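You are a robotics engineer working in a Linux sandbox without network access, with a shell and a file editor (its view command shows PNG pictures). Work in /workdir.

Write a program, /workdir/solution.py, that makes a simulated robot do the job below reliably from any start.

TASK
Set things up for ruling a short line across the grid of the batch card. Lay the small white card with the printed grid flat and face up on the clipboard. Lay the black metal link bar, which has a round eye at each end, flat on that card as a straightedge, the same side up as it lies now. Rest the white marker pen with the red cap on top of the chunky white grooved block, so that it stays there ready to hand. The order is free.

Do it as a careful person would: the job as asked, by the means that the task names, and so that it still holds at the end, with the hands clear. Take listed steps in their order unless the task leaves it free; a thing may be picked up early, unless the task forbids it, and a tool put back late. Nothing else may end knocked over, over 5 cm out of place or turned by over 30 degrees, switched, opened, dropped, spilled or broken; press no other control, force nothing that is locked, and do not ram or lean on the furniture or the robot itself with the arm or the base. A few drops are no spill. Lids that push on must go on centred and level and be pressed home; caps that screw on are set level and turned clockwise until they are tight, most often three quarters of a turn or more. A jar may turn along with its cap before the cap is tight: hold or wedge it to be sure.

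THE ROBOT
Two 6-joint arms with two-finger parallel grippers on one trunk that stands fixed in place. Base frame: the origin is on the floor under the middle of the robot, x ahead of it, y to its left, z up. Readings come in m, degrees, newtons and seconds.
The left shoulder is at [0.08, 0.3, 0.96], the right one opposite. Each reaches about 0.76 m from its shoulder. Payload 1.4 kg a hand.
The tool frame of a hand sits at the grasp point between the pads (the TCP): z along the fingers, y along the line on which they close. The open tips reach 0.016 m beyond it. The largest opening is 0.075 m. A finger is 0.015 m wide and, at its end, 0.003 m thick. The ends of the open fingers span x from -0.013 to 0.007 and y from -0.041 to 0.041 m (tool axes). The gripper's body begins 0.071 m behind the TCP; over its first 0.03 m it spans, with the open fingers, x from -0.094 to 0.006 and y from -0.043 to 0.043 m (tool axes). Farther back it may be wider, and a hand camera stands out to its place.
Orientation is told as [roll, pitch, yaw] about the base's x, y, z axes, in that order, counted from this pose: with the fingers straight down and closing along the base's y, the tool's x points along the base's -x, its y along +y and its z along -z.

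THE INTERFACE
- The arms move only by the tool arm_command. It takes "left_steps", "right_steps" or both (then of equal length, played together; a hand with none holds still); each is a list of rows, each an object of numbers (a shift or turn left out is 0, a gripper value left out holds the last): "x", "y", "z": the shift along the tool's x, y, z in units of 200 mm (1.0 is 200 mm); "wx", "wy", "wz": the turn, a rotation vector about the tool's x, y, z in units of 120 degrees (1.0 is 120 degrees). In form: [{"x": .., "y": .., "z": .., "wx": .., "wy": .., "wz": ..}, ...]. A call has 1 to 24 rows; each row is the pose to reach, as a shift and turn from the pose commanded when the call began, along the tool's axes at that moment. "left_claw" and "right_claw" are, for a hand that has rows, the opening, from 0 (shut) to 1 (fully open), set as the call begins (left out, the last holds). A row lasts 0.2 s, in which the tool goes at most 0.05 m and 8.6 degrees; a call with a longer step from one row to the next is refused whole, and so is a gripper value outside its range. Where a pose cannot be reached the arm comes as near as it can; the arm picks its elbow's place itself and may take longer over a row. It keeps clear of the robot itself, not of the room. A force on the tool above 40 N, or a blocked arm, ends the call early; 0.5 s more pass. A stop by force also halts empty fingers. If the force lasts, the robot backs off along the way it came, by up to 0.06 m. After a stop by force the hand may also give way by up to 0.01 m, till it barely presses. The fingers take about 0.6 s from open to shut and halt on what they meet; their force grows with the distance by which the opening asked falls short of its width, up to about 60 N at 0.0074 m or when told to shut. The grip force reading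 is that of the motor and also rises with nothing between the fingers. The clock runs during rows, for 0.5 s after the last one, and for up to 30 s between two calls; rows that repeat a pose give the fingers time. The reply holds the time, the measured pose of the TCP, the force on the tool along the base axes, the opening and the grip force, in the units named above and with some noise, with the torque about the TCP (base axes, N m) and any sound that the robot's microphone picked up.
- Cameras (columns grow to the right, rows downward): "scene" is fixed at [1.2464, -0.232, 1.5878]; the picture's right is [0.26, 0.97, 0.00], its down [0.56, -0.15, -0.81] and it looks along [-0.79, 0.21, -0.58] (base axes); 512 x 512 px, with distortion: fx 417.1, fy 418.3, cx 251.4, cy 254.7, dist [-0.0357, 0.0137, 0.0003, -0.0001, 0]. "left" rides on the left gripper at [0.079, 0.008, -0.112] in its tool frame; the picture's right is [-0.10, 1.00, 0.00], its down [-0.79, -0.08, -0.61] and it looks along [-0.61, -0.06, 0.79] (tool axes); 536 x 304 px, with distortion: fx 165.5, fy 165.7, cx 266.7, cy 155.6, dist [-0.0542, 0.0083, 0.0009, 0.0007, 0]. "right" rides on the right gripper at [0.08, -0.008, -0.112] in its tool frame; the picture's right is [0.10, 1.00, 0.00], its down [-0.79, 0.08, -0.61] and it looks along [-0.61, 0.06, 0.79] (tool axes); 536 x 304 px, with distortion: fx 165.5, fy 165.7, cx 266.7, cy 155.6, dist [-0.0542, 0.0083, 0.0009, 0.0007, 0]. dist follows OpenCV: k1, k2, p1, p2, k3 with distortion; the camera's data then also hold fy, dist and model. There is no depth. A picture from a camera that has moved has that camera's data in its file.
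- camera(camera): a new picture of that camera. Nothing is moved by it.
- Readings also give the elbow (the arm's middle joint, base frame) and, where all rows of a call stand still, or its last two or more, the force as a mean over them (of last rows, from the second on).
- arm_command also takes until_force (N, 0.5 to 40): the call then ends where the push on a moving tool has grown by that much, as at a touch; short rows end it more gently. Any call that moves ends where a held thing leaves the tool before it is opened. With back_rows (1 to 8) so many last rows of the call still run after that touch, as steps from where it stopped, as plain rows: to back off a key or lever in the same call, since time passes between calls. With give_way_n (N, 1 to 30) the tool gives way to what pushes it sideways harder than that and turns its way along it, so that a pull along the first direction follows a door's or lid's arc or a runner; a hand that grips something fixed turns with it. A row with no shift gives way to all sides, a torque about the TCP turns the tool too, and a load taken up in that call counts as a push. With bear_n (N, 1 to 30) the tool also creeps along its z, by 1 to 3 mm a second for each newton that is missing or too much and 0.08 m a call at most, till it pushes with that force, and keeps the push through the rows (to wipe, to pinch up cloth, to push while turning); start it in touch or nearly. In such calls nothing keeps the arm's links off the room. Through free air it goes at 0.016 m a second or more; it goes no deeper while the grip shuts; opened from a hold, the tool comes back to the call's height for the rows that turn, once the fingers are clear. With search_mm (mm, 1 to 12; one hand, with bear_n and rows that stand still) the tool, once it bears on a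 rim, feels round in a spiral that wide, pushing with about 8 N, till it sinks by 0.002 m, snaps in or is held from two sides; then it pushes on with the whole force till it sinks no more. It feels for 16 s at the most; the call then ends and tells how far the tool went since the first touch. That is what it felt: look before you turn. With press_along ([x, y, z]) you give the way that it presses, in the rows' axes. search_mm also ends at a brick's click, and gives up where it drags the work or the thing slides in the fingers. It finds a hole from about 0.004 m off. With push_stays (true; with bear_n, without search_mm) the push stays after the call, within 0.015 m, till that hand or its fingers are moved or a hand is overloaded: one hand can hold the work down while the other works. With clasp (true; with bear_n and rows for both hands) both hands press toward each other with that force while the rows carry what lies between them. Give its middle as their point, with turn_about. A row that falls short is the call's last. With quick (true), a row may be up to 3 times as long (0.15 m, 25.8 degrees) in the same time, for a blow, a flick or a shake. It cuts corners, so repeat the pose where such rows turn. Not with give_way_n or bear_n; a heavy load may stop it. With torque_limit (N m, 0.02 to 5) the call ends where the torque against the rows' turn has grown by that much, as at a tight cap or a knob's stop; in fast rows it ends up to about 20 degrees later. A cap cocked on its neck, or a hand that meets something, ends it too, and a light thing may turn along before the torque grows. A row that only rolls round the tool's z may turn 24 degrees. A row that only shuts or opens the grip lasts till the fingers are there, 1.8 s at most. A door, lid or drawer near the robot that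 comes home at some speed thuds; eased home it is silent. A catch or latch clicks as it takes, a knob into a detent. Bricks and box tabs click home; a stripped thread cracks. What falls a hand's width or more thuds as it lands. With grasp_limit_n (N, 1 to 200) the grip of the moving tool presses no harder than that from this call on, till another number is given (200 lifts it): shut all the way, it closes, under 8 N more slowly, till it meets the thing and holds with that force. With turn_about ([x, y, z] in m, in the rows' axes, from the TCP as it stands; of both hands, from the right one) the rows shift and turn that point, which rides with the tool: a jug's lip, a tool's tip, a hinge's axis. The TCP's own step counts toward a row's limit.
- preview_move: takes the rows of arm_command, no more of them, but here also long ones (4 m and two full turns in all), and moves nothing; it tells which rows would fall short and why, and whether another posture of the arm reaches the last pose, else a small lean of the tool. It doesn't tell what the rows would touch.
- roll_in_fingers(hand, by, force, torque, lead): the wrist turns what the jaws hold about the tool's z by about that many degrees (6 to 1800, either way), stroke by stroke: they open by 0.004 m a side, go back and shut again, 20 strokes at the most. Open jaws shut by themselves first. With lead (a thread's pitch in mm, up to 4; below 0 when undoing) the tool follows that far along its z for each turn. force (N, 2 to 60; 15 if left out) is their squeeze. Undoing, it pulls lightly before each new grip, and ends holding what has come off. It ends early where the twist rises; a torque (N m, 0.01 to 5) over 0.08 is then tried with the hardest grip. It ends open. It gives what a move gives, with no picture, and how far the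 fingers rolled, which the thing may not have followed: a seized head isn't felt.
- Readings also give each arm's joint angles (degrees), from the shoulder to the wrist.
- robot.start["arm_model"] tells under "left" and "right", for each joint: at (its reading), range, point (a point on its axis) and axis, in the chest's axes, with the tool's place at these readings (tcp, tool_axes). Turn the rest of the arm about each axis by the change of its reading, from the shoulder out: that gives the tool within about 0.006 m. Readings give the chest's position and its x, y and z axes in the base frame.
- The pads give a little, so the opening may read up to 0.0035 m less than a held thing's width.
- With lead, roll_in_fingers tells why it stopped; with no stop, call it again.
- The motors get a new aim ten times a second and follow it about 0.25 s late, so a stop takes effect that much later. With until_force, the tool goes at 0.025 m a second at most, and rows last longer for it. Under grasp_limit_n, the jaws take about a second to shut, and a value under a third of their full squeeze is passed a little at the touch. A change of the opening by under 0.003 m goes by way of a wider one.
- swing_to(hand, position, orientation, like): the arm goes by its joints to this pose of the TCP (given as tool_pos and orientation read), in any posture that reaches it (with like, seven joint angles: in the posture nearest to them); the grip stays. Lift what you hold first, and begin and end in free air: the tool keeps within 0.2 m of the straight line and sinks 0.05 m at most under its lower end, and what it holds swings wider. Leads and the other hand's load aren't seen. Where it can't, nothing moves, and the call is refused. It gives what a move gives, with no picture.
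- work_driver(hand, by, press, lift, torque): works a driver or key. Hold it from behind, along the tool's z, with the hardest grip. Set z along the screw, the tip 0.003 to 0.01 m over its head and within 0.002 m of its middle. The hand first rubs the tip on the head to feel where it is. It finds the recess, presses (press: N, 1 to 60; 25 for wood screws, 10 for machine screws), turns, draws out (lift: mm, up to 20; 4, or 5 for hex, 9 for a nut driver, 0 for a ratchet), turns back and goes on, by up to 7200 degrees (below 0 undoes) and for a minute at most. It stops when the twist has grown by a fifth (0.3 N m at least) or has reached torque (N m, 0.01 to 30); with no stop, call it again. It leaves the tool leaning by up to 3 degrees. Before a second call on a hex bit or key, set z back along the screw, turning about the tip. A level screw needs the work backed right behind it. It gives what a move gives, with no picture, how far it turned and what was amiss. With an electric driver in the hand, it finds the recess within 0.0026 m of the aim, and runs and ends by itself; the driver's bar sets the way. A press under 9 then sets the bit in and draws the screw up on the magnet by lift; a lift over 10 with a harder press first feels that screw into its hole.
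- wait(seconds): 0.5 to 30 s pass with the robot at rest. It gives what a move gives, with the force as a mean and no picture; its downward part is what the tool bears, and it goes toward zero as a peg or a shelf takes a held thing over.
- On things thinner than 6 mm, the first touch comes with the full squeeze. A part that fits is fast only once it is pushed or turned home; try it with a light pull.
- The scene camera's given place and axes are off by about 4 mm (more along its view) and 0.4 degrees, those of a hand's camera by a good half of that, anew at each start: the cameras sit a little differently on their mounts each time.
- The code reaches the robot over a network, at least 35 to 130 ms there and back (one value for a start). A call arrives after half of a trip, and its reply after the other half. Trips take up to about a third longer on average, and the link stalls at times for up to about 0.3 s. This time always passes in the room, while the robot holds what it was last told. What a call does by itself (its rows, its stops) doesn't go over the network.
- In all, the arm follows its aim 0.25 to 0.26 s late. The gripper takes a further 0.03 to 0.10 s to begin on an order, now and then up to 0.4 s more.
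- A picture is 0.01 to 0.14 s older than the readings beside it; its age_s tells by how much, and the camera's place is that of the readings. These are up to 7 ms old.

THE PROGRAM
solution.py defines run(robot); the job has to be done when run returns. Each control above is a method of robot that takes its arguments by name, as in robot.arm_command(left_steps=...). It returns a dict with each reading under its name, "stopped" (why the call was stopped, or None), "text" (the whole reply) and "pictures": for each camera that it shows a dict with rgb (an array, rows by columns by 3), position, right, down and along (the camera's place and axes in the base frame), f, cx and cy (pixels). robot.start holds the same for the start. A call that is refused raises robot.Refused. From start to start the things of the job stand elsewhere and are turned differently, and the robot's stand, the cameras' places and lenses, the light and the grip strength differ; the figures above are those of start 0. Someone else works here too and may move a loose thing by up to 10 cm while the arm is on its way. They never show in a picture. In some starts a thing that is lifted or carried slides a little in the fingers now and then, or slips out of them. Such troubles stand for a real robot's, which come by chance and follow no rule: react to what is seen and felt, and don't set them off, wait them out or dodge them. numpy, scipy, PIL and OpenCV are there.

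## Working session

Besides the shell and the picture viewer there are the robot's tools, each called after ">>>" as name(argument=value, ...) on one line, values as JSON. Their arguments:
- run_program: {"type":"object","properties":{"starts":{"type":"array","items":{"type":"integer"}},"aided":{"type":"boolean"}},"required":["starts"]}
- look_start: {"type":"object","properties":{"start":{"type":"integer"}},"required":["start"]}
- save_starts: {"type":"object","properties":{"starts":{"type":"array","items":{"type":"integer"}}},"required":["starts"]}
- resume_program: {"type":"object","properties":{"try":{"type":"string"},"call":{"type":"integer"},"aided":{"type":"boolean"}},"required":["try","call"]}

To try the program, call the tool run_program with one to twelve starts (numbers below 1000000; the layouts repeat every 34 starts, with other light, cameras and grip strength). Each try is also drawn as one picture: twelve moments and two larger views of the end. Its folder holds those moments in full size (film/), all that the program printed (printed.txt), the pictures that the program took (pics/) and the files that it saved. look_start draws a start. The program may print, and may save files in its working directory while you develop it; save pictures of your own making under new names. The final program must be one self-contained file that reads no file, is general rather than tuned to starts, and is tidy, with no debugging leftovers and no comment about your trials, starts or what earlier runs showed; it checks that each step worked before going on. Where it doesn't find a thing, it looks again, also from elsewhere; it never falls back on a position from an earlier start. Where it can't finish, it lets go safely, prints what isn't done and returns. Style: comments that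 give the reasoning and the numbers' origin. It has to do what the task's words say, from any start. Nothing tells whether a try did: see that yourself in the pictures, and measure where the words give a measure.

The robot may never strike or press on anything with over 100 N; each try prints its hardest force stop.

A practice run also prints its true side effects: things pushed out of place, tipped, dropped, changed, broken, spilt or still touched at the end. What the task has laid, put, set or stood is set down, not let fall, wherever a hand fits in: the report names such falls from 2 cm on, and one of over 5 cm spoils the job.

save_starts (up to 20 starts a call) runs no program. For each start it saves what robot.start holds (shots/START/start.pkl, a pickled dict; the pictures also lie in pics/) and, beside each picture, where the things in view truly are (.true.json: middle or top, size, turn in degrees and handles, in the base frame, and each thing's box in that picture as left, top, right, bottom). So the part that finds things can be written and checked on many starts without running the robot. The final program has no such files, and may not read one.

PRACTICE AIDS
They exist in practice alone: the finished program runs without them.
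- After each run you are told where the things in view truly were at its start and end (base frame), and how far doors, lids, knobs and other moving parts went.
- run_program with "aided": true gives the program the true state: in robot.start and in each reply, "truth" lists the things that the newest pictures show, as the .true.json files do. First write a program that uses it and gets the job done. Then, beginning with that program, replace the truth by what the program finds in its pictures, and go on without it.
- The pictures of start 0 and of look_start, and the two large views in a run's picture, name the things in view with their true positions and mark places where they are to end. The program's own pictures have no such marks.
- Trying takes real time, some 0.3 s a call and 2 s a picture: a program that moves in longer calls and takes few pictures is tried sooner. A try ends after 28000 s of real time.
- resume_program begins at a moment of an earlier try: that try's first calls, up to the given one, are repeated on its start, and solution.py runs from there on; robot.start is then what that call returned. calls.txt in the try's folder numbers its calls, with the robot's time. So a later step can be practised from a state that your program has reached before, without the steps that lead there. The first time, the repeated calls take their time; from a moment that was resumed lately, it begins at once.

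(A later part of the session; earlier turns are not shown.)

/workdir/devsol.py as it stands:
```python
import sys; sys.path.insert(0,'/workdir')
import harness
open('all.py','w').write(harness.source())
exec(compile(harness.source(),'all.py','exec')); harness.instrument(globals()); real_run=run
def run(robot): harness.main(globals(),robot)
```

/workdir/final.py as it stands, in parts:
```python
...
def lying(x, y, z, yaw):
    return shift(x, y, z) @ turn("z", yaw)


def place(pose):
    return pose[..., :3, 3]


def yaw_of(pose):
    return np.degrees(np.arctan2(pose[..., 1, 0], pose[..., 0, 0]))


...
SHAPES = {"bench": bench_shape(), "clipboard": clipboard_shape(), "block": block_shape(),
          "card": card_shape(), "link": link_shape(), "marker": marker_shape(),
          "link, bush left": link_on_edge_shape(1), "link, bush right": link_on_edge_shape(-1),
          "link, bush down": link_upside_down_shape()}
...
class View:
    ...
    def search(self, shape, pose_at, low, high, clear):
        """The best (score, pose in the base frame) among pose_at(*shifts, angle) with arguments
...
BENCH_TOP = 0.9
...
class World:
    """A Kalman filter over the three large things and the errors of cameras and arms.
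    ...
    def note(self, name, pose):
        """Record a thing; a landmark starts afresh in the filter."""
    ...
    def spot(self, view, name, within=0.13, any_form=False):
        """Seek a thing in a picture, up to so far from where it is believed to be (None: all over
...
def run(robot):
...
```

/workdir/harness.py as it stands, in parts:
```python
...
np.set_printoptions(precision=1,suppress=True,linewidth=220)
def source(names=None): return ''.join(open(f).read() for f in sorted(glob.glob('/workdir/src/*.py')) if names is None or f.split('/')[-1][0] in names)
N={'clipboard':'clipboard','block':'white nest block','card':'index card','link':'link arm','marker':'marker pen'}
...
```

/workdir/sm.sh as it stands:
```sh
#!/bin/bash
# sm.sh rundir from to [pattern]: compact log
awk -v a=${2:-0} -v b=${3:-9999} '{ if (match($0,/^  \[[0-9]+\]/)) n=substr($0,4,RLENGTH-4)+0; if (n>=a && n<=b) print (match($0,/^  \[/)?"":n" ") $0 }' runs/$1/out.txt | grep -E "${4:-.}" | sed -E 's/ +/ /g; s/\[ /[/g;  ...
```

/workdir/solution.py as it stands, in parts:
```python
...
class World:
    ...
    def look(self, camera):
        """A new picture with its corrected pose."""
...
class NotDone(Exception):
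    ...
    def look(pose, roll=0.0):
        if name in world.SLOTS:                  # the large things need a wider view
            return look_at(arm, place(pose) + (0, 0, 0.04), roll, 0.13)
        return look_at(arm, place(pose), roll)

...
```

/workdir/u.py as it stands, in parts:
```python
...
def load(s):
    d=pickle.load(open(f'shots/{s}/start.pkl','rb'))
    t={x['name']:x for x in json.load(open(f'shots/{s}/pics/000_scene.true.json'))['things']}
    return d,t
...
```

>>> run_program(starts=[100,101,102,103])

```text
start 100: the program ran to its end; ended at 312 s after 171 calls; force stops 0; side effects: none; picture: runs/034_start100/film.png
truly, at the start (base frame, m): index card middle [0.553, -0.286, 0.901], turned -9.0 degrees; clipboard middle [0.636, -0.012, 0.91], turned 2.0 degrees; link arm middle [0.596, 0.374, 0.907], turned 0.0 degrees; marker pen middle [0.62, 0.3, 0.909], turned 0.0 degrees; white nest block middle [0.614, 0.22, 0.935], turned -4.0 degrees; red tag middle [0.493, -0.095, 0.879], turned 0.0 degrees; black link arm bush middle [0.639, 0.374, 0.92], slid to 0.0 (shut 0.0, open 0.01); near fixture clamp middle [0.587, -0.537, 1.013], turned to 31.0 degrees (shut 0.0, open 95.0); round sensor connector middle [0.732, -0.176, 0.911], turned 7.0 degrees; near fixture swing stop middle [0.72, -0.413, 1.043], turned to -90.0 degrees (shut -90.0, open 0.0); thin grey lead middle [0.79, 0.129, 0.906]; sensor lead middle [0.781, -0.5, 0.931]
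truly, at the end (base frame, m): index card middle [0.607, 0.008, 0.906], turned -25.0 degrees; clipboard middle [0.633, -0.013, 0.91], turned 3.0 degrees; link arm middle [0.609, 0.008, 0.914], turned -25.0 degrees; marker pen middle [0.615, 0.197, 0.969], turned -4.0 degrees; white nest block middle [0.614, 0.22, 0.935], turned -4.0 degrees; red tag middle [0.493, -0.095, 0.879], turned 0.0 degrees; near fixture clamp middle [0.587, -0.537, 1.013], turned to 31.0 degrees (shut 0.0, open 95.0); near fixture swing stop middle [0.72, -0.413, 1.043], turned to -90.0 degrees (shut -90.0, open 0.0)
truly, parts that move: black link arm bush slides from 0 (shut) to 10 (open) mm: 0 at the start, 0 to 0 on the way, 0 at the end; near fixture clamp turns from 0 (shut) to 95 (open) degrees: 31 at the start, 31 to 31 on the way, 31 at the end; near fixture swing stop turns from -90 (shut) to 0 (open) degrees: -90 at the start, -90 to -90 on the way, -90 at the end
The card is on the clipboard.
The marker is on the block.
The link is on the card.

start 101: the program ran to its end; ended at 391 s after 201 calls; force stops 0; side effects: none; picture: runs/034_start101/film.png
truly, at the start (base frame, m): index card middle [0.633, -0.254, 0.901], turned -177.0 degrees; clipboard middle [0.686, -0.013, 0.91], turned 2.0 degrees; link arm middle [0.711, 0.375, 0.907], turned 146.0 degrees; marker pen middle [0.585, 0.332, 0.909], turned 74.0 degrees; white nest block middle [0.695, 0.204, 0.935], turned 0.0 degrees; red tag middle [0.543, -0.095, 0.879], turned 0.0 degrees; black link arm bush middle [0.675, 0.399, 0.92], slid to 0.0 (shut 0.0, open 0.01); near fixture clamp middle [0.637, -0.537, 1.013], turned to 31.0 degrees (shut 0.0, open 95.0); round sensor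 connector middle [0.785, -0.195, 0.907], turned 9.0 degrees; near fixture swing stop middle [0.77, -0.413, 1.043], turned to -90.0 degrees (shut -90.0, open 0.0)
truly, at the end (base frame, m): index card middle [0.671, 0.019, 0.906], turned 167.0 degrees; clipboard middle [0.689, -0.014, 0.91], turned 2.0 degrees; link arm middle [-0.041, 0.217, 0.053], turned -36.0 degrees; marker pen middle [0.687, 0.182, 0.969], turned 0.0 degrees; white nest block middle [0.695, 0.204, 0.935], turned 0.0 degrees; red tag middle [0.543, -0.095, 0.879], turned 0.0 degrees; near fixture clamp middle [0.637, -0.537, 1.013], turned to 31.0 degrees (shut 0.0, open 95.0)
truly, parts that move: black link arm bush slides from 0 (shut) to 10 (open) mm: 0 at the start, 0 to 0 on the way, 0 at the end; near fixture clamp turns from 0 (shut) to 95 (open) degrees: 31 at the start, 31 to 31 on the way, 31 at the end; near fixture swing stop turns from -90 (shut) to 0 (open) degrees: -90 at the start, -90 to -90 on the way, -90 at the end
The card is on the clipboard.
The marker is on the block.
The link is on the card.

start 102: the program ran to its end; ended at 375 s after 203 calls; force stops 0; side effects: none; picture: runs/034_start102/film.png
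truly, at the start (base frame, m): index card middle [0.512, -0.403, 0.901], turned -42.0 degrees; clipboard middle [0.586, -0.063, 0.91], turned 2.0 degrees; link arm middle [0.605, 0.343, 0.907], turned 4.0 degrees; marker pen middle [0.615, 0.266, 0.909], turned 173.0 degrees; white nest block middle [0.595, 0.154, 0.935], turned 0.0 degrees; near fixture clamp middle [0.537, -0.587, 1.013], turned to 31.0 degrees (shut 0.0, open 95.0); black link arm bush middle [0.648, 0.346, 0.92], slid to 0.0 (shut 0.0, open 0.01); near fixture swing stop middle [0.67, -0.463, 1.043], turned to -90.0 degrees (shut -90.0, open 0.0); red tag middle [0.443, -0.145, 0.879], turned 0.0 degrees; sensor lead middle [0.731, -0.55, 0.931]; purple nutrunner bit middle [0.496, -0.9, 0.889], turned to 0.0 degrees (shut 0.0, open 360.0); thin grey lead middle [0.744, 0.065, 0.906]; round sensor connector middle [0.685, -0.245, 0.907], turned 9.0 degrees
truly, at the end (base frame, m): index card middle [0.564, -0.044, 0.906], turned -33.0 degrees; clipboard middle [0.586, -0.063, 0.91], turned 2.0 degrees; link arm middle [0.574, -0.049, 0.914], turned -30.0 degrees; marker pen middle [0.597, 0.134, 0.968], turned -179.0 degrees; white nest block middle [0.597, 0.154, 0.935], turned 0.0 degrees; red tag middle [0.443, -0.145, 0.879], turned 0.0 degrees; near fixture clamp middle [0.537, -0.587, 1.013], turned to 31.0 degrees (shut 0.0, open 95.0); near fixture swing stop middle [0.67, -0.463, 1.043], turned to -90.0 degrees (shut -90.0, open 0.0); round sensor connector middle [0.684, -0.247, 0.907], turned 9.0 degrees; black link arm bush middle [0.612, -0.07, 0.926], slid to 0.0 (shut 0.0, open 0.01)
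truly, parts that move: near fixture clamp turns from 0 (shut) to 95 (open) degrees: 31 at the start, 31 to 31 on the way, 31 at the end; black link arm bush slides from 0 (shut) to 10 (open) mm: 0 at the start, 0 to 0 on the way, 0 at the end; near fixture swing stop turns from -90 (shut) to 0 (open) degrees: -90 at the start, -90 to -90 on the way, -90 at the end; purple nutrunner bit turns from 0 (shut) to 360 (open) degrees: 0 at the start, 0 to 0 on the way, 0 at the end
The card is on the clipboard.
The link is on the card.
The marker is on the block.

start 103: the program ran to its end; ended at 277 s after 148 calls; force stops 0; side effects: none; picture: runs/034_start103/film.png
truly, at the start (base frame, m): index card middle [0.591, -0.263, 0.901], turned -143.0 degrees; clipboard middle [0.636, 0.037, 0.91], turned 2.0 degrees; link arm middle [0.666, 0.434, 0.907], turned 12.0 degrees; marker pen middle [0.57, 0.341, 0.909], turned -4.0 degrees; white nest block middle [0.645, 0.254, 0.935], turned 0.0 degrees; red tag middle [0.493, -0.045, 0.879], turned 0.0 degrees; near fixture clamp middle [0.587, -0.487, 1.013], turned to 31.0 degrees (shut 0.0, open 95.0); black link arm bush middle [0.708, 0.443, 0.92], slid to 0.0 (shut 0.0, open 0.01); near fixture swing stop middle [0.72, -0.363, 1.043], turned to -90.0 degrees (shut -90.0, open 0.0); round sensor connector middle [0.735, -0.145, 0.907], turned 9.0 degrees; thin grey lead middle [0.794, 0.165, 0.906]; sensor lead middle [0.781, -0.45, 0.931]
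truly, at the end (base frame, m): index card middle [0.599, 0.05, 0.906], turned -42.0 degrees; clipboard middle [0.633, 0.035, 0.91], turned 2.0 degrees; link arm middle [0.601, 0.051, 0.914], turned -42.0 degrees; marker pen middle [0.647, 0.233, 0.969], turned 0.0 degrees; white nest block middle [0.645, 0.255, 0.935], turned 0.0 degrees; near fixture clamp middle [0.587, -0.487, 1.013], turned to 31.0 degrees (shut 0.0, open 95.0); red tag middle [0.493, -0.045, 0.879], turned 0.0 degrees; near fixture swing stop middle [0.72, -0.363, 1.043], turned to -90.0 degrees (shut -90.0, open 0.0)
truly, parts that move: near fixture clamp turns from 0 (shut) to 95 (open) degrees: 31 at the start, 31 to 31 on the way, 31 at the end; black link arm bush slides from 0 (shut) to 10 (open) mm: 0 at the start, 0 to 0 on the way, 0 at the end; near fixture swing stop turns from -90 (shut) to 0 (open) degrees: -90 at the start, -90 to -90 on the way, -90 at the end
The card is on the clipboard.
The link is on the card.
The marker is on the block.
```

View /workdir/runs/034_start101/film.png

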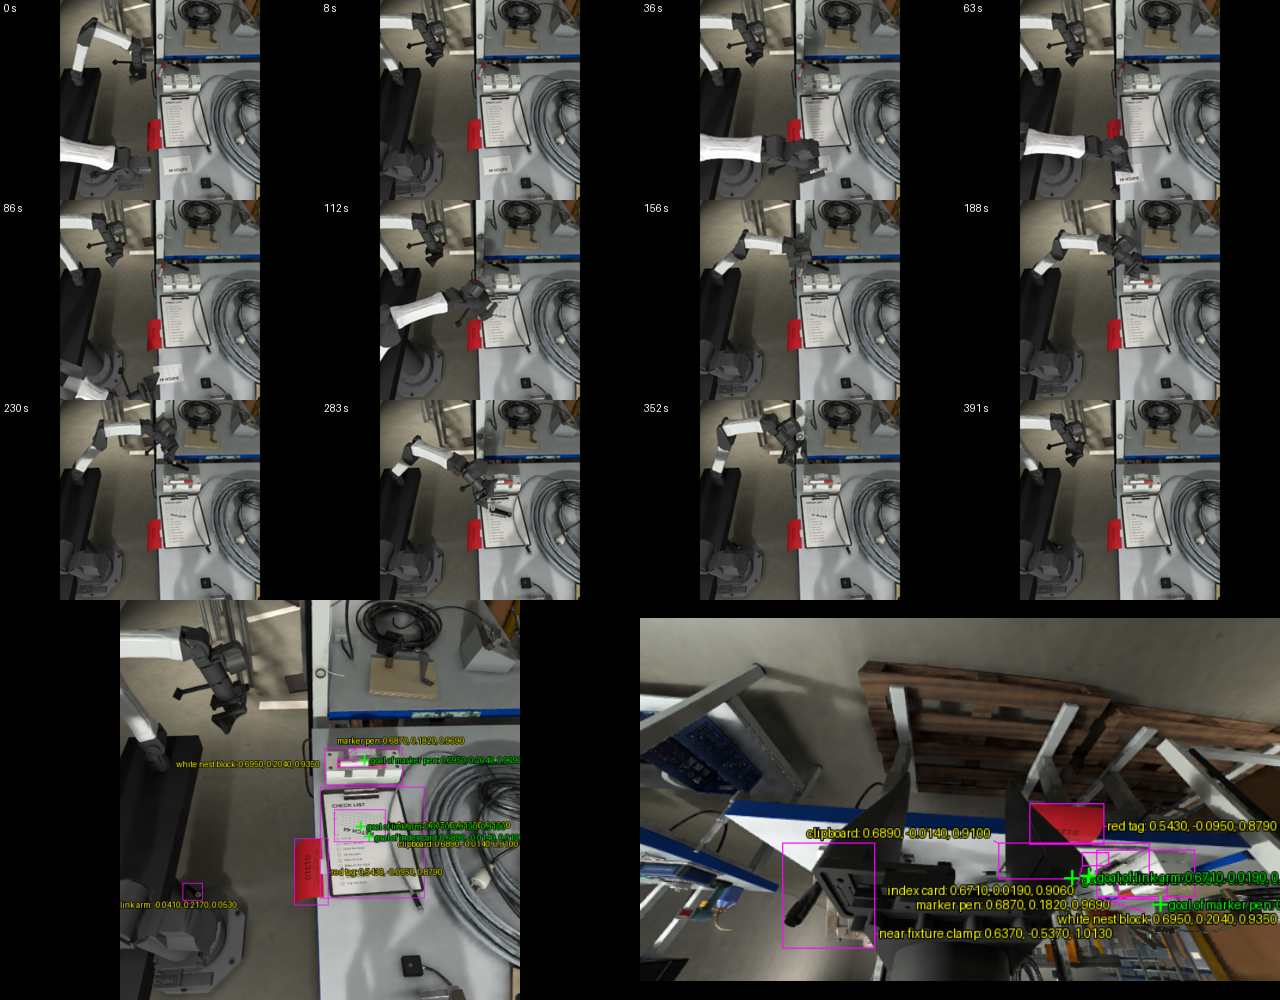

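```bash
cd /workdir && ls runs/034_start101 runs/034_start101/pics | head -100 | tr '\n' ' '; tail -50 runs/034_start101/calls.txt | cut -c1-200
```

```text
runs/034_start101: calls.txt film film.png pics printed.txt solution.py  runs/034_start101/pics: 000_left.json 000_left.png 000_right.json 000_right.png 000_scene.json 000_scene.png 001_scene.json 001_scene.png 005_scene.json 005_scene.png 006_scene.json 006_scene.png 010_right.json 010_right.png 014_right.json 014_right.png 019_right.json 019_right.png 023_right.json 023_right.png 027_right.json 027_right.png 034_right.json 034_right.png 038_right.json 038_right.png 041_right.json 041_right.png 048_right.json 048_right.png 054_right.json 054_right.png 057_right.json 057_right.png 065_right.json 065_right.png 066_scene.json 066_scene.png 076_right.json 076_right.png 081_left.json 081_left.png 085_left.json 085_left.png 090_left.json 090_left.png 094_left.json 094_left.png 097_left.json 097_left.png 101_left.json 101_left.png 113_left.json 113_left.png 114_scene.json 114_scene.png 125_left.json 125_left.png 126_scene.json 126_scene.png 129_left.json 129_left.png 130_scene.json 130_scene.png 133_left.json 133_left.png 138_left.json 138_left.png 141_left.json 141_left.png 145_left.json 145_left.png 148_left.json 148_left.png 165_left.json 165_left.png 178_left.json 178_left.png 179_scene.json 179_scene.png 182_left.json 182_left.png 193_left.json 193_left.png 205_left.json 205_left.png 208_left.json 208_left.png 209_scene.json 209_scene.png 212_left.json 152 288.7 s wait
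153 288.8 s camera
154 292.4 s arm_command
155 293.2 s arm_command
156 294.8 s arm_command
157 295.6 s arm_command
158 296.4 s arm_command
159 300.3 s arm_command
160 302.7 s arm_command
161 306.1 s arm_command
162 307.7 s wait
163 307.8 s camera
164 309.8 s arm_command
165 311.8 s arm_command
166 312.6 s arm_command
167 313.4 s arm_command
168 314.3 s arm_command
169 315.5 s arm_command
170 317.1 s arm_command
171 319.5 s arm_command
172 323.1 s arm_command
173 324.7 s wait
174 324.8 s camera
175 331.3 s arm_command
176 332.9 s wait
177 333.0 s camera
178 334.2 s camera
179 342.7 s arm_command
180 344.3 s wait
181 344.4 s camera
182 351.3 s arm_command
183 352.5 s arm_command
184 354.1 s wait
185 354.2 s camera
186 359.4 s arm_command
187 361.0 s wait
188 361.1 s camera
189 361.6 s camera
190 364.1 s arm_command
191 365.7 s wait
192 365.8 s camera
193 366.9 s camera
194 374.9 s arm_command
195 376.5 s wait
196 376.6 s camera
197 383.4 s arm_command
198 384.6 s arm_command
199 386.2 s wait
200 386.3 s camera
201 391.1 s arm_command
```

```bash
cd /workdir && cat > mont.py <<'EOF'
# mont.py RUN first last [cols] : montage of pics
import sys,glob,cv2,numpy as np,os
fs=[f for f in sorted(glob.glob(f'runs/{sys.argv[1]}/pics/*.png')) if int(sys.argv[2])<=int(os.path.basename(f)[:3])<=int(sys.argv[3])]
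cols=int(sys.argv[4]) if len(sys.argv)>4 else 3
ims=[]
for f in fs:
    im=cv2.imread(f); 
    if 'scene' in f: continue
    cv2.putText(im,os.path.basename(f)[:-4],(5,18),0,.6,(0,255,255),2); ims.append(im)
while len(ims)%cols: ims.append(ims[0]*0)
cv2.imwrite('v/a.png',np.vstack([np.hstack(ims[i:i+cols]) for i in range(0,len(ims),cols)]))
EOF
ls runs/034_start101/pics | grep png | tail -22 | tr '\n' ' '; python mont.py 034_start101 182 235
```

```text
130_scene.png 133_left.png 138_left.png 141_left.png 145_left.png 148_left.png 165_left.png 178_left.png 179_scene.png 182_left.png 193_left.png 205_left.png 208_left.png 209_scene.png 212_left.png 217_left.png 220_left.png 221_scene.png 224_left.png 225_scene.png 228_left.png 232_left.png 
```

View /workdir/v/a.png

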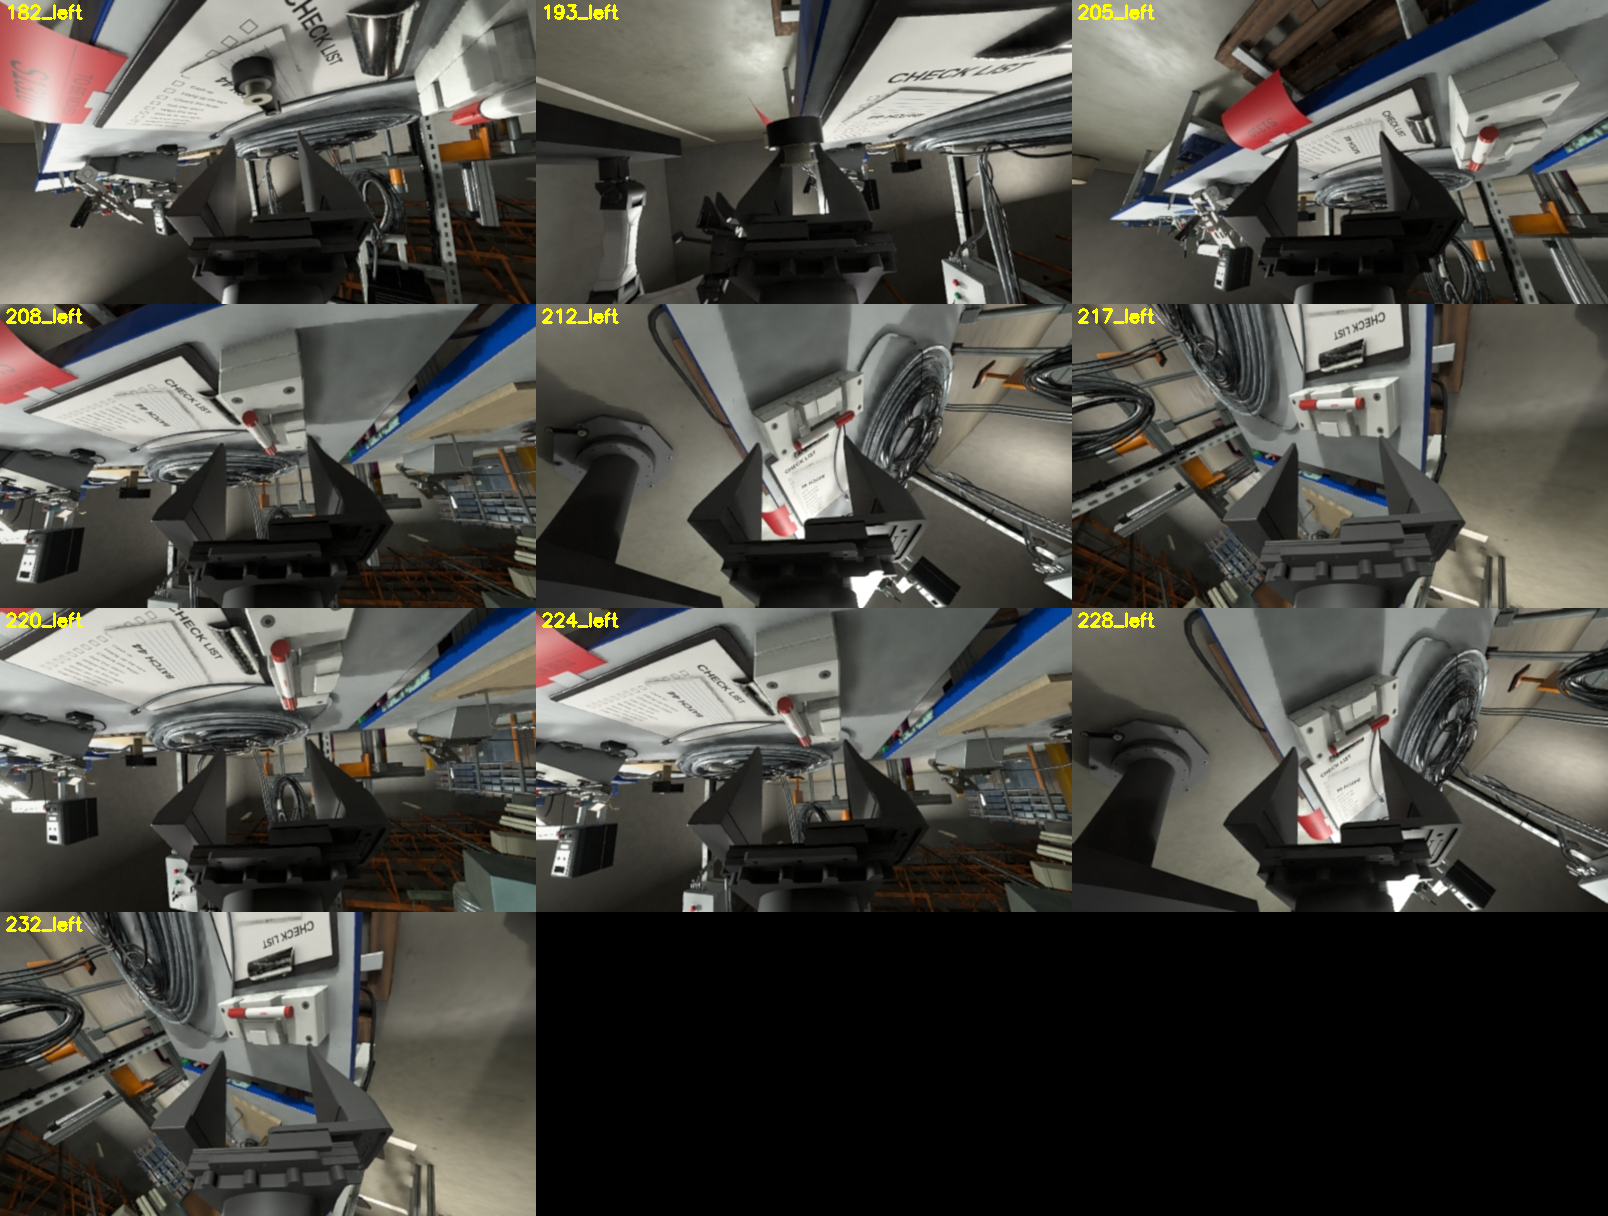

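```bash
cd /workdir && python - <<'EOF'
s=open('harness.py').read()
s=s.replace("def source(names=None): return ''.join(open(f).read() for f in sorted(glob.glob('/workdir/src/*.py')) if names is None or f.split('/')[-1][0] in names)",
"""LOOKS=False
def source(names=None):
    s=''.join(open(f).read() for f in sorted(glob.glob('/workdir/src/*.py')) if names is None or f.split('/')[-1][0] in names)
    return s if LOOKS else s.replace('world.look(arm.hand)  #DBG','pass  #DBG')""")
open('harness.py','w').write(s)
EOF
cp devsol.py solution.py
```

```text
(no output)
```

>>> run_program(starts=[101], aided=true)

```text
start 101: the program ran to its end; ended at 319 s after 175 calls; force stops 0; side effects: none; picture: runs/035_start101/film.png
truly, at the start (base frame, m): index card middle [0.633, -0.254, 0.901], turned -177.0 degrees; clipboard middle [0.686, -0.013, 0.91], turned 2.0 degrees; link arm middle [0.711, 0.375, 0.907], turned 146.0 degrees; marker pen middle [0.585, 0.332, 0.909], turned 74.0 degrees; white nest block middle [0.695, 0.204, 0.935], turned 0.0 degrees; red tag middle [0.543, -0.095, 0.879], turned 0.0 degrees; black link arm bush middle [0.675, 0.399, 0.92], slid to 0.0 (shut 0.0, open 0.01); near fixture clamp middle [0.637, -0.537, 1.013], turned to 31.0 degrees (shut 0.0, open 95.0); round sensor connector middle [0.785, -0.195, 0.907], turned 9.0 degrees; near fixture swing stop middle [0.77, -0.413, 1.043], turned to -90.0 degrees (shut -90.0, open 0.0)
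truly, at the end (base frame, m): index card middle [0.665, 0.019, 0.906], turned 166.0 degrees; clipboard middle [0.685, -0.013, 0.91], turned 2.0 degrees; link arm middle [0.672, 0.015, 0.914], turned 157.0 degrees; marker pen middle [0.68, 0.221, 0.98], turned 2.0 degrees; white nest block middle [0.695, 0.204, 0.935], turned 0.0 degrees; red tag middle [0.543, -0.095, 0.879], turned 0.0 degrees; near fixture clamp middle [0.637, -0.537, 1.013], turned to 31.0 degrees (shut 0.0, open 95.0); black link arm bush middle [0.632, 0.032, 0.927], slid to 0.0 (shut 0.0, open 0.01)
truly, parts that move: black link arm bush slides from 0 (shut) to 10 (open) mm: 0 at the start, 0 to 0 on the way, 0 at the end; near fixture clamp turns from 0 (shut) to 95 (open) degrees: 31 at the start, 31 to 31 on the way, 31 at the end; near fixture swing stop turns from -90 (shut) to 0 (open) degrees: -90 at the start, -90 to -90 on the way, -90 at the end
```

```bash
cd /workdir && cat runs/034_start101/pics/182_left.json | head -c 700; echo; cat ov.py; ./sm.sh 035_start101 60 200 'spot|look|pick|TRUE|drag ' | head -90
```

```text
{"position": [0.5233, 0.0922, 0.9832], "right": [0.4993, 0.8486, 0.1748], "down": [-0.1015, -0.143, 0.9845], "along": [0.8605, -0.5092, 0.0147], "f": 165.5, "cx": 266.7, "cy": 155.6, "fy": 165.7, "dist": [-0.0542, 0.0083, 0.0009, 0.0007, 0], "model": "radial", "age_s": 0.113}
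# ov.py run:call[:name] ... : pictures with the registered landmarks (green), finds (yellow) and truth (magenta)
import os
from harness import *
exec(source('abcd'))
from u import save,tile
ims=[]; C={}; K=float(os.environ.get('K',1))
for a in sys.argv[1:]:
    r,cs=a.split(':'); L=C.setdefault(r,pickle.load(open(f'runs/{r}/log.pkl','rb')))
    for c in cs.split(','):
        n,k,rep=L[int(c)]; p=rep['pictures'][k['camera']]; v=View(p); im=cv2.resize(np.asarray(p['rgb']),None,fx=K,fy=K,interpolation=cv2.INTER_CUBIC)
        def dr(name,pose,col):
            for q in v.outline(SHAPES[name].edges,inverse(k['pose'])@pose)[0]: cv2.circle(im,tuple(np.int32((q+.5)*K).tolist()),1,col,-1)
        if not os.environ.get('RAW'):
            for m in('bench','clipboard','block'):
                if m in k['things']: dr(m,k['things'][m],(0,255,0))
            for m,sc,P in k['finds']: dr(m,P,(255,255,0))
        if k['camera']!='scene': im=np.ascontiguousarray(im[::-1,::-1])
        else: im=cv2.resize(im[int(200*K):int(440*K),:int(460*K)],(int(536*K),int(304*K)))
        cv2.putText(im,f'{r}:{c}',(3,14),0,.5,(255,255,0),1); ims.append(im)
save('v/a.png',tile(ims,int(os.environ.get('W',3))))
 [60] look right fit 0.56
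60 TRUE card=[0.665, 0.019, 0.906] y166 t0
60 spot card ok 0.62 [667 22 904] 167 err [2 3] 1
60 spot clipboard ok 0.59 [685 -15 900] 3 err [0 -2] 1
 [62] 122s look_at/travel/move n12 [575 233 1002] lead [2 -1 -2] 0 F [-11 2 -5] w 75 0 
 [64] look left fit 0.57
 [65] 128s look_at/travel/move n15 [637 215 1032] lead [1 -2 -3] 0 F [4 -2 1] w 75 0 
 [67] look left fit 0.56
 [69] 137s look_at/travel/move n25 [637 192 1023] lead [0 1 6] 0 F [1 -1 -1] w 75 0 
 [71] look left fit 0.60
 [72] 143s look_at/travel/move n15 [595 208 1022] lead [-1 -0 7] 0 F [-4 2 -5] w 75 0 
 [74] look left fit 0.57
74 spot block ok 0.73 [696 207 900] 0 err [1 3] 0
 [75] 148s look_at/travel/move n7 [541 338 995] lead [-2 0 4] 0 F [5 0 2] w 75 0 
 [77] look left fit 0.65
77 spot marker ok 0.84 [583 336 900] 74 err [-1 4] -0
77 pick marker 0 final_places [-17 0 16] -5 48.0
 [78] 154s pick_up/travel/move n15 [576 321 959] lead [1 -1 -1] 0 F [8 -2 3] w 53 0 
 [80] look left fit 0.44
80 TRUE marker=[0.614, 0.339, 0.909] y72 t0
80 spot marker ok 0.67 [614 343 900] 70 err [0 4] -2
 [81] 161s look_at/travel/move n14 [573 343 990] lead [0 0 9] 1 F [-4 0 -2] w 74 0 
 [83] look left fit 0.60
83 spot marker ok 0.81 [611 343 900] 72 err [-2 4] -0
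83 pick marker 4 final_places [-29 5 20] -25 39.0
 [84] 167s pick_up/travel/move n14 [597 318 960] lead [0 -1 6] 1 F [3 0 -1] w 54 0 
 [86] look left fit 0.45
86 spot marker ok 0.70 [613 344 900] 71 err [-0 5] -1
 [87] 170s pick_up/settle/nudge n1 [597 317 953] lead [0 -1 5] 1 F [5 0 1] w 54 0 
 [88] 172s pick_up/touch_down n7 [597 317 933] lead [0 -0 -5] 0 F [-4 1 0] w 54 0 
 [89] 173s pick_up/touch_down n1 [599 317 929] lead [-1 -0 -7] 0 F [0 0 2] w 54 0 
 [90] 174s pick_up/touch_down n1 [599 317 927] lead [-1 -0 -10] 0 F [3 -1 5] w 54 0 
 [91] 174s pick_up/touch_down n1 [599 318 927] lead [-2 -0 -15] 1 F [2 -1 6] w 54 0 
 [92] 176s attempt/pick_up/grip n4 [598 317 923] lead [-1 -0 -10] 1 F [0 0 2] w 23 0 
 [93] 177s pick_up/touch_down n3 [595 318 922] lead [0 -0 -1] 0 F [-5 1 -1] w 23 0 
 [94] 178s pick_up/touch_down n1 [596 318 921] lead [1 -0 -5] 0 F [-3 -1 1] w 23 0 
 [95] 179s pick_up/touch_down n1 [598 318 921] lead [0 -0 -10] 0 F [2 -1 2] w 23 0 
 [96] 180s pick_up/touch_down n1 [599 318 920] lead [-1 -0 -14] 1 F [-2 -1 5] w 24 0 
 [97] 181s pick_up/take/grip n4 [600 317 920] lead [-1 -0 -14] 1 F [-2 0 4] w 15 20 
 [98] 184s pick_up/move n10 [595 318 956] lead [1 -0 11] 1 F [-1 0 -2] w 15 21 
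 [101] look left fit 0.49
101 TRUE marker=[0.666, 0.191, 1.003] y2 t3
101 spot block NO 0.32 [681 195 900] 4 err [-13 -8] 4
 [102] look scene fit 0.72
102 spot block ok 0.68 [694 205 900] -179 err [-0 1] -179
 [105] look left fit 0.48
105 TRUE marker=[0.666, 0.223, 0.996] y3 t3
105 spot block NO 0.33 [705 189 900] -175 err [10 -14] -175
 [106] look scene fit 0.72
106 spot block ok 0.75 [694 206 900] -180 err [-0 2] -180
 [113] 207s look_at/travel/move n7 [655 267 1021] lead [0 -0 8] 1 F [3 1 0] w 75 0 
 [115] look left fit 0.42
115 TRUE marker=[0.68, 0.221, 0.98] y2 t1
115 spot marker NO 0.56 [689 212 958] -178 err [9 -9] -180 tilt 1 z 0.98
 [116] look scene fit 0.69
116 spot marker ok 0.85 [682 237 958] 3 err [2 16] 1 tilt 1 z 0.98
 [117] 212s look_at/travel/move n3 [643 216 1021] lead [-0 1 8] 1 F [0 0 -1] w 75 0 
 [119] look left fit 0.42
119 spot marker NO 0.56 [683 215 958] 176 err [3 -5] 174 tilt 1 z 0.98
 [120] 219s look_at/travel/move n16 [643 239 1051] lead [-1 -1 7] 0 F [10 -1 4] w 75 0 
 [122] look left fit 0.46
122 spot marker ok 0.63 [684 220 958] -3 err [4 -0] -5 tilt 1 z 0.98
122 spot block NO 0.26 [707 220 900] 176 err [12 16] 176
 [123] look scene fit 0.69
123 spot block ok 0.72 [694 206 900] 0 err [-0 2] 0
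 [124] 227s look_at/travel/move n15 [607 44 1004] lead [0 -2 -5] 0 F [-6 4 -2] w 75 0 
 [126] look left fit 0.47
126 spot card ok 0.80 [668 18 904] 166 err [3 -1] 0
 [127] 233s look_at/travel/move n15 [647 380 993] lead [-2 1 6] 0 F [1 0 0] w 75 0 
 [129] look left fit 0.41
129 spot link ok 0.80 [711 380 900] 146 err [0 5] 0
129 pick link 6 final_places [11 3 18] 15 51.0
 [130] 240s pick_up/travel/move n14 [689 384 967] lead [2 -1 -5] 0 F [-14 -3 -3] w 55 0 
 [132] look left fit 0.39
132 spot link ok 0.71 [710 381 900] 149 err [-0 6] 3
 [133] 244s pick_up/settle/nudge n5 [699 385 948] lead [2 -1 -5] 0 F [-7 -1 0] w 55 0 
 [134] 246s pick_up/touch_down n5 [701 384 924] lead [-0 -1 -2] 0 F [11 3 3] w 55 0 
 [135] 247s pick_up/touch_down n1 [701 384 922] lead [-1 -1 -5] 0 F [7 2 4] w 55 0 
 [136] 248s pick_up/touch_down n1 [702 384 922] lead [-2 -2 -9] 1 F [8 2 4] w 55 0 
 [137] 248s pick_up/touch_down n1 [701 384 922] lead [-3 -2 -14] 1 F [5 3 5] w 55 0 
 [138] 252s attempt/pick_up/grip n4 [700 383 918] lead [-1 -1 -10] 1 F [-2 0 0] w 25 0 
 [139] 253s pick_up/touch_down n3 [697 383 920] lead [0 -0 -1] 0 F [-8 -1 -1] w 25 0 
 [140] 254s pick_up/touch_down n1 [697 383 919] lead [1 -0 -6] 0 F [-8 -2 0] w 25 0 
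 [141] 254s pick_up/touch_down n1 [698 383 918] lead [1 -0 -9] 0 F [-5 0 1] w 25 0 
 [142] 255s pick_up/touch_down n1 [700 384 918] lead [-0 -0 -14] 1 F [0 0 3] w 25 0 
 [143] 257s pick_up/take/grip n4 [702 385 918] lead [-2 -1 -15] 1 F [0 0 3] w 20 13 
 [144] 259s pick_up/move n9 [689 382 944] lead [2 -0 17] 2 F [2 0 -2] w 20 13 
 [147] look left fit 0.50
147 TRUE link=[0.66, 0.024, 0.933] y155 t14
147 spot card ok 0.44 [666 20 904] 167 err [1 1] 1
```

```bash
cd /workdir && cat > rp.py <<'EOF'
# offline replay of an unaided run's pictures
import json,os
from harness import *
exec(source())
from PIL import Image
def pic(f):
    d=json.load(open(f[:-4]+'.json')); d['rgb']=np.array(Image.open(f).convert('RGB')); return d
class Fake:
    def __init__(s,run):
        s.fs=sorted(glob.glob(f'runs/{run}/pics/*.png'))[3:]; s.i=0
        s.start=pickle.load(open(glob.glob(f'runs/*_{run.split("_")[1]}/log.pkl')[0],'rb'))[0][2]
    def wait(s,seconds): return s.start
    def camera(s,camera): return {'pictures':{camera:pic(s.fs[s.i])}}
def replay(run):
    r=Fake(run); w=World(r)
    for r.i,f in enumerate(r.fs):
        n,cam=os.path.basename(f)[:-4].split('_'); v=w.look(cam)
        if 'bench' not in w.things:
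            w.note('bench',v.search(SHAPES["bench"], lambda x, y, yaw: lying(x, y, BENCH_TOP, yaw),(0.35, 0.2, 0), (0.7, 0.62, 0), v.clear)[1])
        for m in('block','clipboard'):
            if m not in w.things: w.spot(v,m)
        yield int(n),cam,v,w
def sp(w,v,name,*a,**k):
    ok=w.spot(v,name,*a,**k); print('   ',name,ok,[(f'{s:.2f}',(place(p)*1000).round().astype(int).tolist(),int(yaw_of(p)),f) for s,p,f in w.tried]); return ok
EOF
cat > t.py <<'EOF'
from rp import *
for n,cam,v,w in replay('034_start101'):
    if n>=165: print(n,cam,round(v.fit,2),'votes',round(w.lane_votes,2),yaw_of(w.things['block']).round())
    if n==76: w.things['card']=lying(.67,.019,.904,167); sp(w,v,'card')
    if n in(178,179): sp(w,v,'card',0 if cam=='left' else .13)
    if n==182:
        w.things['link']=lying(.67,.019,.9055,167); sp(w,v,'link'); sp(w,v,'card',0)
    if n>205: break
EOF
python t.py; python mont.py 034_start101 141 182
```

```text
    card True [('0.61', [669, 24, 904], 167, 'card'), ('0.61', [669, 24, 904], 167, 'card')]
165 left 0.44 votes 0.8 0.0
178 left 0.46 votes 0.78 0.0
    card False [('0.38', [668, 20, 904], 166, 'card')]
179 scene 0.56 votes 0.82 0.0
    card False [('0.42', [674, 41, 904], 166, 'card'), ('0.57', [551, 22, 900], -87, 'card')]
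182 left 0.46 votes 0.84 0.0
    link True [('0.66', [678, 17, 904], 160, 'link'), ('0.66', [677, 18, 904], 160, 'link')]
    card False [('0.40', [667, 23, 904], 169, 'card')]
193 left 0.43 votes 0.84 0.0
205 left 0.47 votes 0.87 0.0
208 left 0.48 votes 0.94 0.0
```

View /workdir/v/a.png

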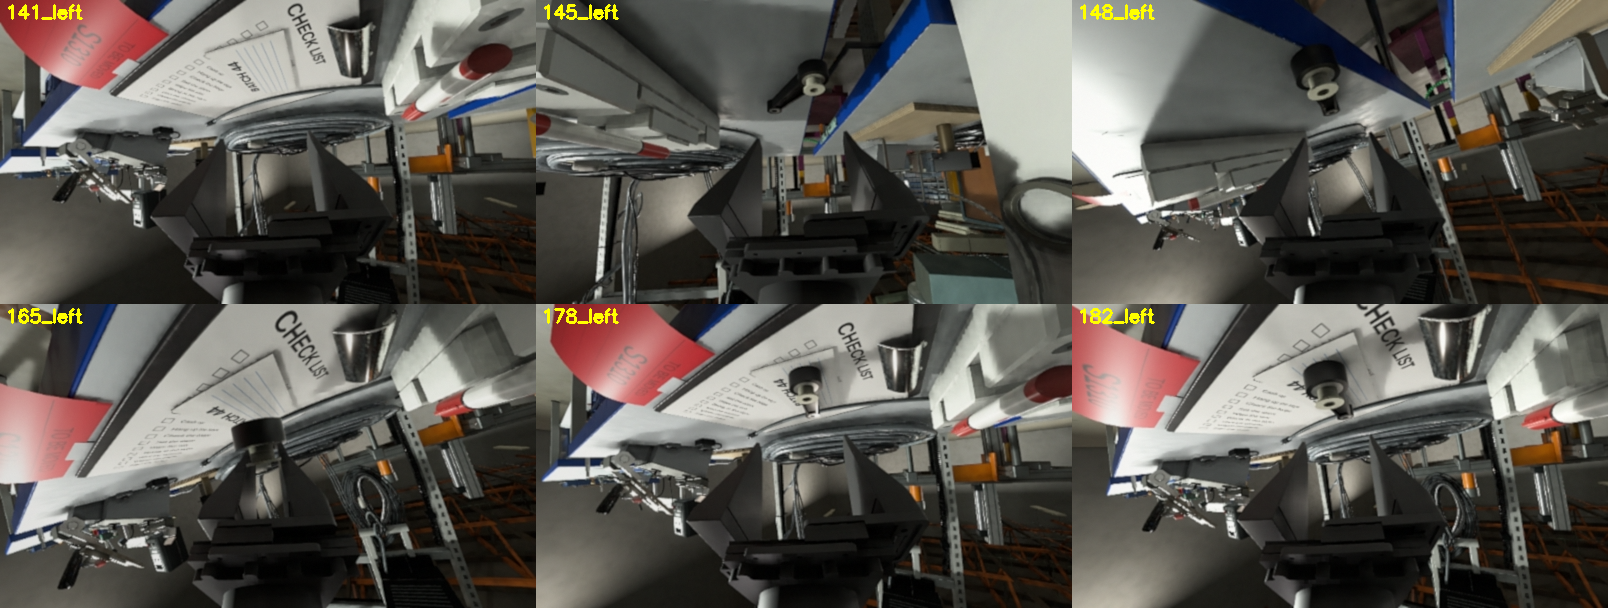

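```bash
cd /workdir && cat > st.py <<'EOF'
import re,glob,sys,numpy as np,collections
R=collections.defaultdict(list)
for d in sorted(glob.glob('runs/*/out.txt')):
    if int(d[5:8])<int(sys.argv[1]): continue
    cam='';who=''
    for l in open(d):
        m=re.match(r'\s+\[(\d+)\] look (\w+)',l)
        if m: n,cam=m[1],m[2]
        m=re.match(r'\s+\[(\d+)\] \d+s (\S+)',l)
        if m: who=m[2]
        m=re.match(r'\s+spot (\w+)(.*) (ok|NO) ([-\d.]+) .* err \[\s*([-\d.]+)\s+([-\d.]+)\s*\] ([-\d]+)',l)
        if m:
            e=np.hypot(float(m[5]),float(m[6])); a=abs(int(m[7])); good='true' if e<16 and a<15 else 'flip' if e<25 and a>160 else 'false'
            ctx=next((w for w in('bring_over','pick_up','look_at','slide_card') if w in who),'other')
            R[m[1],'scene' if cam=='scene' else 'hand',ctx,good].append((float(m[4]),m[3],d[5:-8]+':'+n))
for k in sorted(R):
    s=np.array([x[0] for x in R[k]]); ok=sum(x[1]=='ok' for x in R[k])
    print(*k,len(s),'ok',ok,np.percentile(s,[0,10,50,90,100]).round(2),*([f'{x[2]}({x[0]})'.replace('start','') for x in R[k] if x[1]=='ok'][:7] if k[3]!='true' else []))
EOF
python st.py 20; ls runs | cut -c1-3 | uniq -c | tr '\n' ' '; du -sh runs; df -h . | tail -1
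```

```text
block hand bring_over false 1 ok 0 [0.32 0.32 0.32 0.32 0.32]
block hand bring_over flip 1 ok 0 [0.33 0.33 0.33 0.33 0.33]
block hand bring_over true 24 ok 12 [0.38 0.44 0.49 0.58 0.61]
block hand look_at false 29 ok 3 [0.29 0.39 0.44 0.58 0.73] 021_16:18(0.73) 021_16:21(0.64) 021_16:154(0.71)
block hand look_at flip 1 ok 0 [0.26 0.26 0.26 0.26 0.26]
block hand look_at true 94 ok 62 [0.27 0.42 0.61 0.78 0.81]
block hand other false 20 ok 0 [0.31 0.33 0.44 0.5  0.52]
block hand other true 66 ok 39 [0.27 0.34 0.55 0.74 0.81]
block scene bring_over false 3 ok 0 [0.26 0.3  0.47 0.48 0.48]
block scene bring_over flip 2 ok 2 [0.68 0.69 0.72 0.74 0.75] 035_101:102(0.68) 035_101:106(0.75)
block scene bring_over true 9 ok 8 [0.37 0.47 0.73 0.77 0.81]
block scene look_at false 5 ok 0 [0.45 0.45 0.47 0.5  0.51]
block scene look_at flip 1 ok 1 [0.73 0.73 0.73 0.73 0.73] 035_101:174(0.73)
block scene look_at true 20 ok 19 [0.47 0.55 0.7  0.78 0.83]
block scene other false 14 ok 0 [0.46 0.48 0.52 0.59 0.59]
block scene other flip 1 ok 0 [0.61 0.61 0.61 0.61 0.61]
block scene other true 68 ok 58 [0.44 0.53 0.77 0.83 0.86]
card hand bring_over true 27 ok 22 [0.31 0.36 0.48 0.61 0.75]
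card hand look_at false 3 ok 0 [0.51 0.51 0.53 0.56 0.57]
card hand look_at true 185 ok 180 [0.28 0.63 0.75 0.9  0.92]
card hand other false 51 ok 18 [0.28 0.43 0.51 0.56 0.61] 033_47:310(0.59) 033_47:323(0.43) 033_47:333(0.45) 033_47:479(0.44) 033_48:243(0.59) 033_49:250(0.61) 033_51:113(0.44)
card hand other true 137 ok 130 [0.31 0.51 0.77 0.9  0.93]
card hand slide_card false 11 ok 3 [0.17 0.33 0.44 0.51 0.59] 021_15:86(0.47) 028_33:81(0.59) 033_51:89(0.44)
card hand slide_card true 232 ok 221 [0.22 0.58 0.79 0.89 0.92]
card scene bring_over false 5 ok 0 [0.36 0.37 0.41 0.49 0.5 ]
card scene look_at false 4 ok 0 [0.48 0.5  0.55 0.57 0.57]
card scene look_at true 3 ok 2 [0.24 0.33 0.68 0.68 0.68]
card scene other false 19 ok 0 [0.5  0.51 0.54 0.56 0.57]
card scene other true 45 ok 45 [0.54 0.6  0.71 0.84 0.9 ]
clipboard hand bring_over false 6 ok 0 [0.41 0.43 0.47 0.49 0.49]
clipboard hand bring_over true 19 ok 9 [0.37 0.41 0.48 0.59 0.65]
clipboard hand look_at true 104 ok 98 [0.53 0.57 0.62 0.69 0.71]
clipboard hand other false 2 ok 0 [0.42 0.43 0.45 0.48 0.49]
clipboard hand other true 79 ok 69 [0.3  0.45 0.63 0.69 0.72]
clipboard scene bring_over true 16 ok 14 [0.39 0.48 0.72 0.8  0.85]
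clipboard scene look_at true 6 ok 6 [0.7  0.7  0.7  0.7  0.71]
clipboard scene other false 3 ok 3 [0.76 0.77 0.8  0.87 0.89] 022_27:1(0.76) 027_29:1(0.8) 029_46:1(0.89)
clipboard scene other true 51 ok 51 [0.58 0.68 0.79 0.86 0.87]
link hand look_at false 28 ok 9 [0.11 0.14 0.29 0.63 0.73] 029_40:165(0.63) 029_40:172(0.61) 029_40:179(0.59) 029_40:186(0.64) 029_40:193(0.64) 029_40:200(0.61) 029_40:207(0.62)
link hand look_at flip 1 ok 0 [0.69 0.69 0.69 0.69 0.69]
link hand look_at true 95 ok 95 [0.66 0.77 0.82 0.85 0.91]
link hand other false 105 ok 13 [0.49 0.55 0.61 0.69 0.77] 027_26:177(0.71) 027_26:191(0.69) 027_26:215(0.67) 027_26:240(0.68) 027_26:264(0.63) 027_26:288(0.63) 027_26:312(0.64)
link hand other flip 4 ok 0 [0.65 0.66 0.67 0.69 0.7 ]
link hand other true 178 ok 168 [0.56 0.66 0.8  0.86 0.9 ]
link hand pick_up false 9 ok 0 [0.54 0.54 0.58 0.62 0.65]
link hand pick_up flip 2 ok 0 [0.52 0.53 0.55 0.57 0.58]
link hand pick_up true 47 ok 46 [0.55 0.66 0.78 0.82 0.86]
link scene look_at false 1 ok 1 [0.77 0.77 0.77 0.77 0.77] 029_40:162(0.77)
link scene look_at true 2 ok 2 [0.87 0.87 0.88 0.88 0.88]
link scene other false 23 ok 8 [0.25 0.58 0.66 0.81 0.83] 027_29:170(0.59) 027_33:210(0.71) 028_28:121(0.79) 028_28:133(0.82) 028_28:224(0.82) 028_28:236(0.83) 033_52:225(0.71)
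link scene other true 51 ok 49 [0.59 0.74 0.85 0.91 0.93]
link scene pick_up false 8 ok 8 [0.76 0.76 0.76 0.76 0.77] 029_40:169(0.76) 029_40:176(0.76) 029_40:183(0.76) 029_40:190(0.76) 029_40:197(0.76) 029_40:204(0.76) 029_40:211(0.77)
link scene pick_up true 4 ok 4 [0.73 0.73 0.76 0.88 0.92]
marker hand look_at flip 2 ok 0 [0.56 0.56 0.56 0.56 0.56]
marker hand look_at true 69 ok 69 [0.55 0.64 0.74 0.82 0.85]
marker hand other false 19 ok 1 [0.31 0.32 0.36 0.49 0.62] 033_51:242(0.62)
marker hand other true 93 ok 90 [0.36 0.64 0.71 0.82 0.85]
marker hand pick_up true 29 ok 29 [0.6  0.62 0.7  0.77 0.81]
marker scene look_at false 3 ok 1 [0.43 0.44 0.46 0.77 0.85] 035_101:116(0.85)
marker scene look_at true 2 ok 2 [0.8  0.81 0.83 0.85 0.86]
marker scene other false 11 ok 0 [0.32 0.32 0.42 0.5  0.64]
marker scene other true 42 ok 37 [0.56 0.67 0.84 0.86 0.87]
      1 003       1 004       4 005       1 006       1 007       1 008       1 009       1 010       8 011       1 012       1 013       1 014       1 015       6 016       6 017       1 018       1 019       1 020       8 021       9 022       1 023       1 024       1 025       1 026       7 027       3 028       8 029       1 030       1 031       1 032       6 033       4 034       1 035 3.6G	runs
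/dev/vda        252G  5.7G   76G   8% /
```

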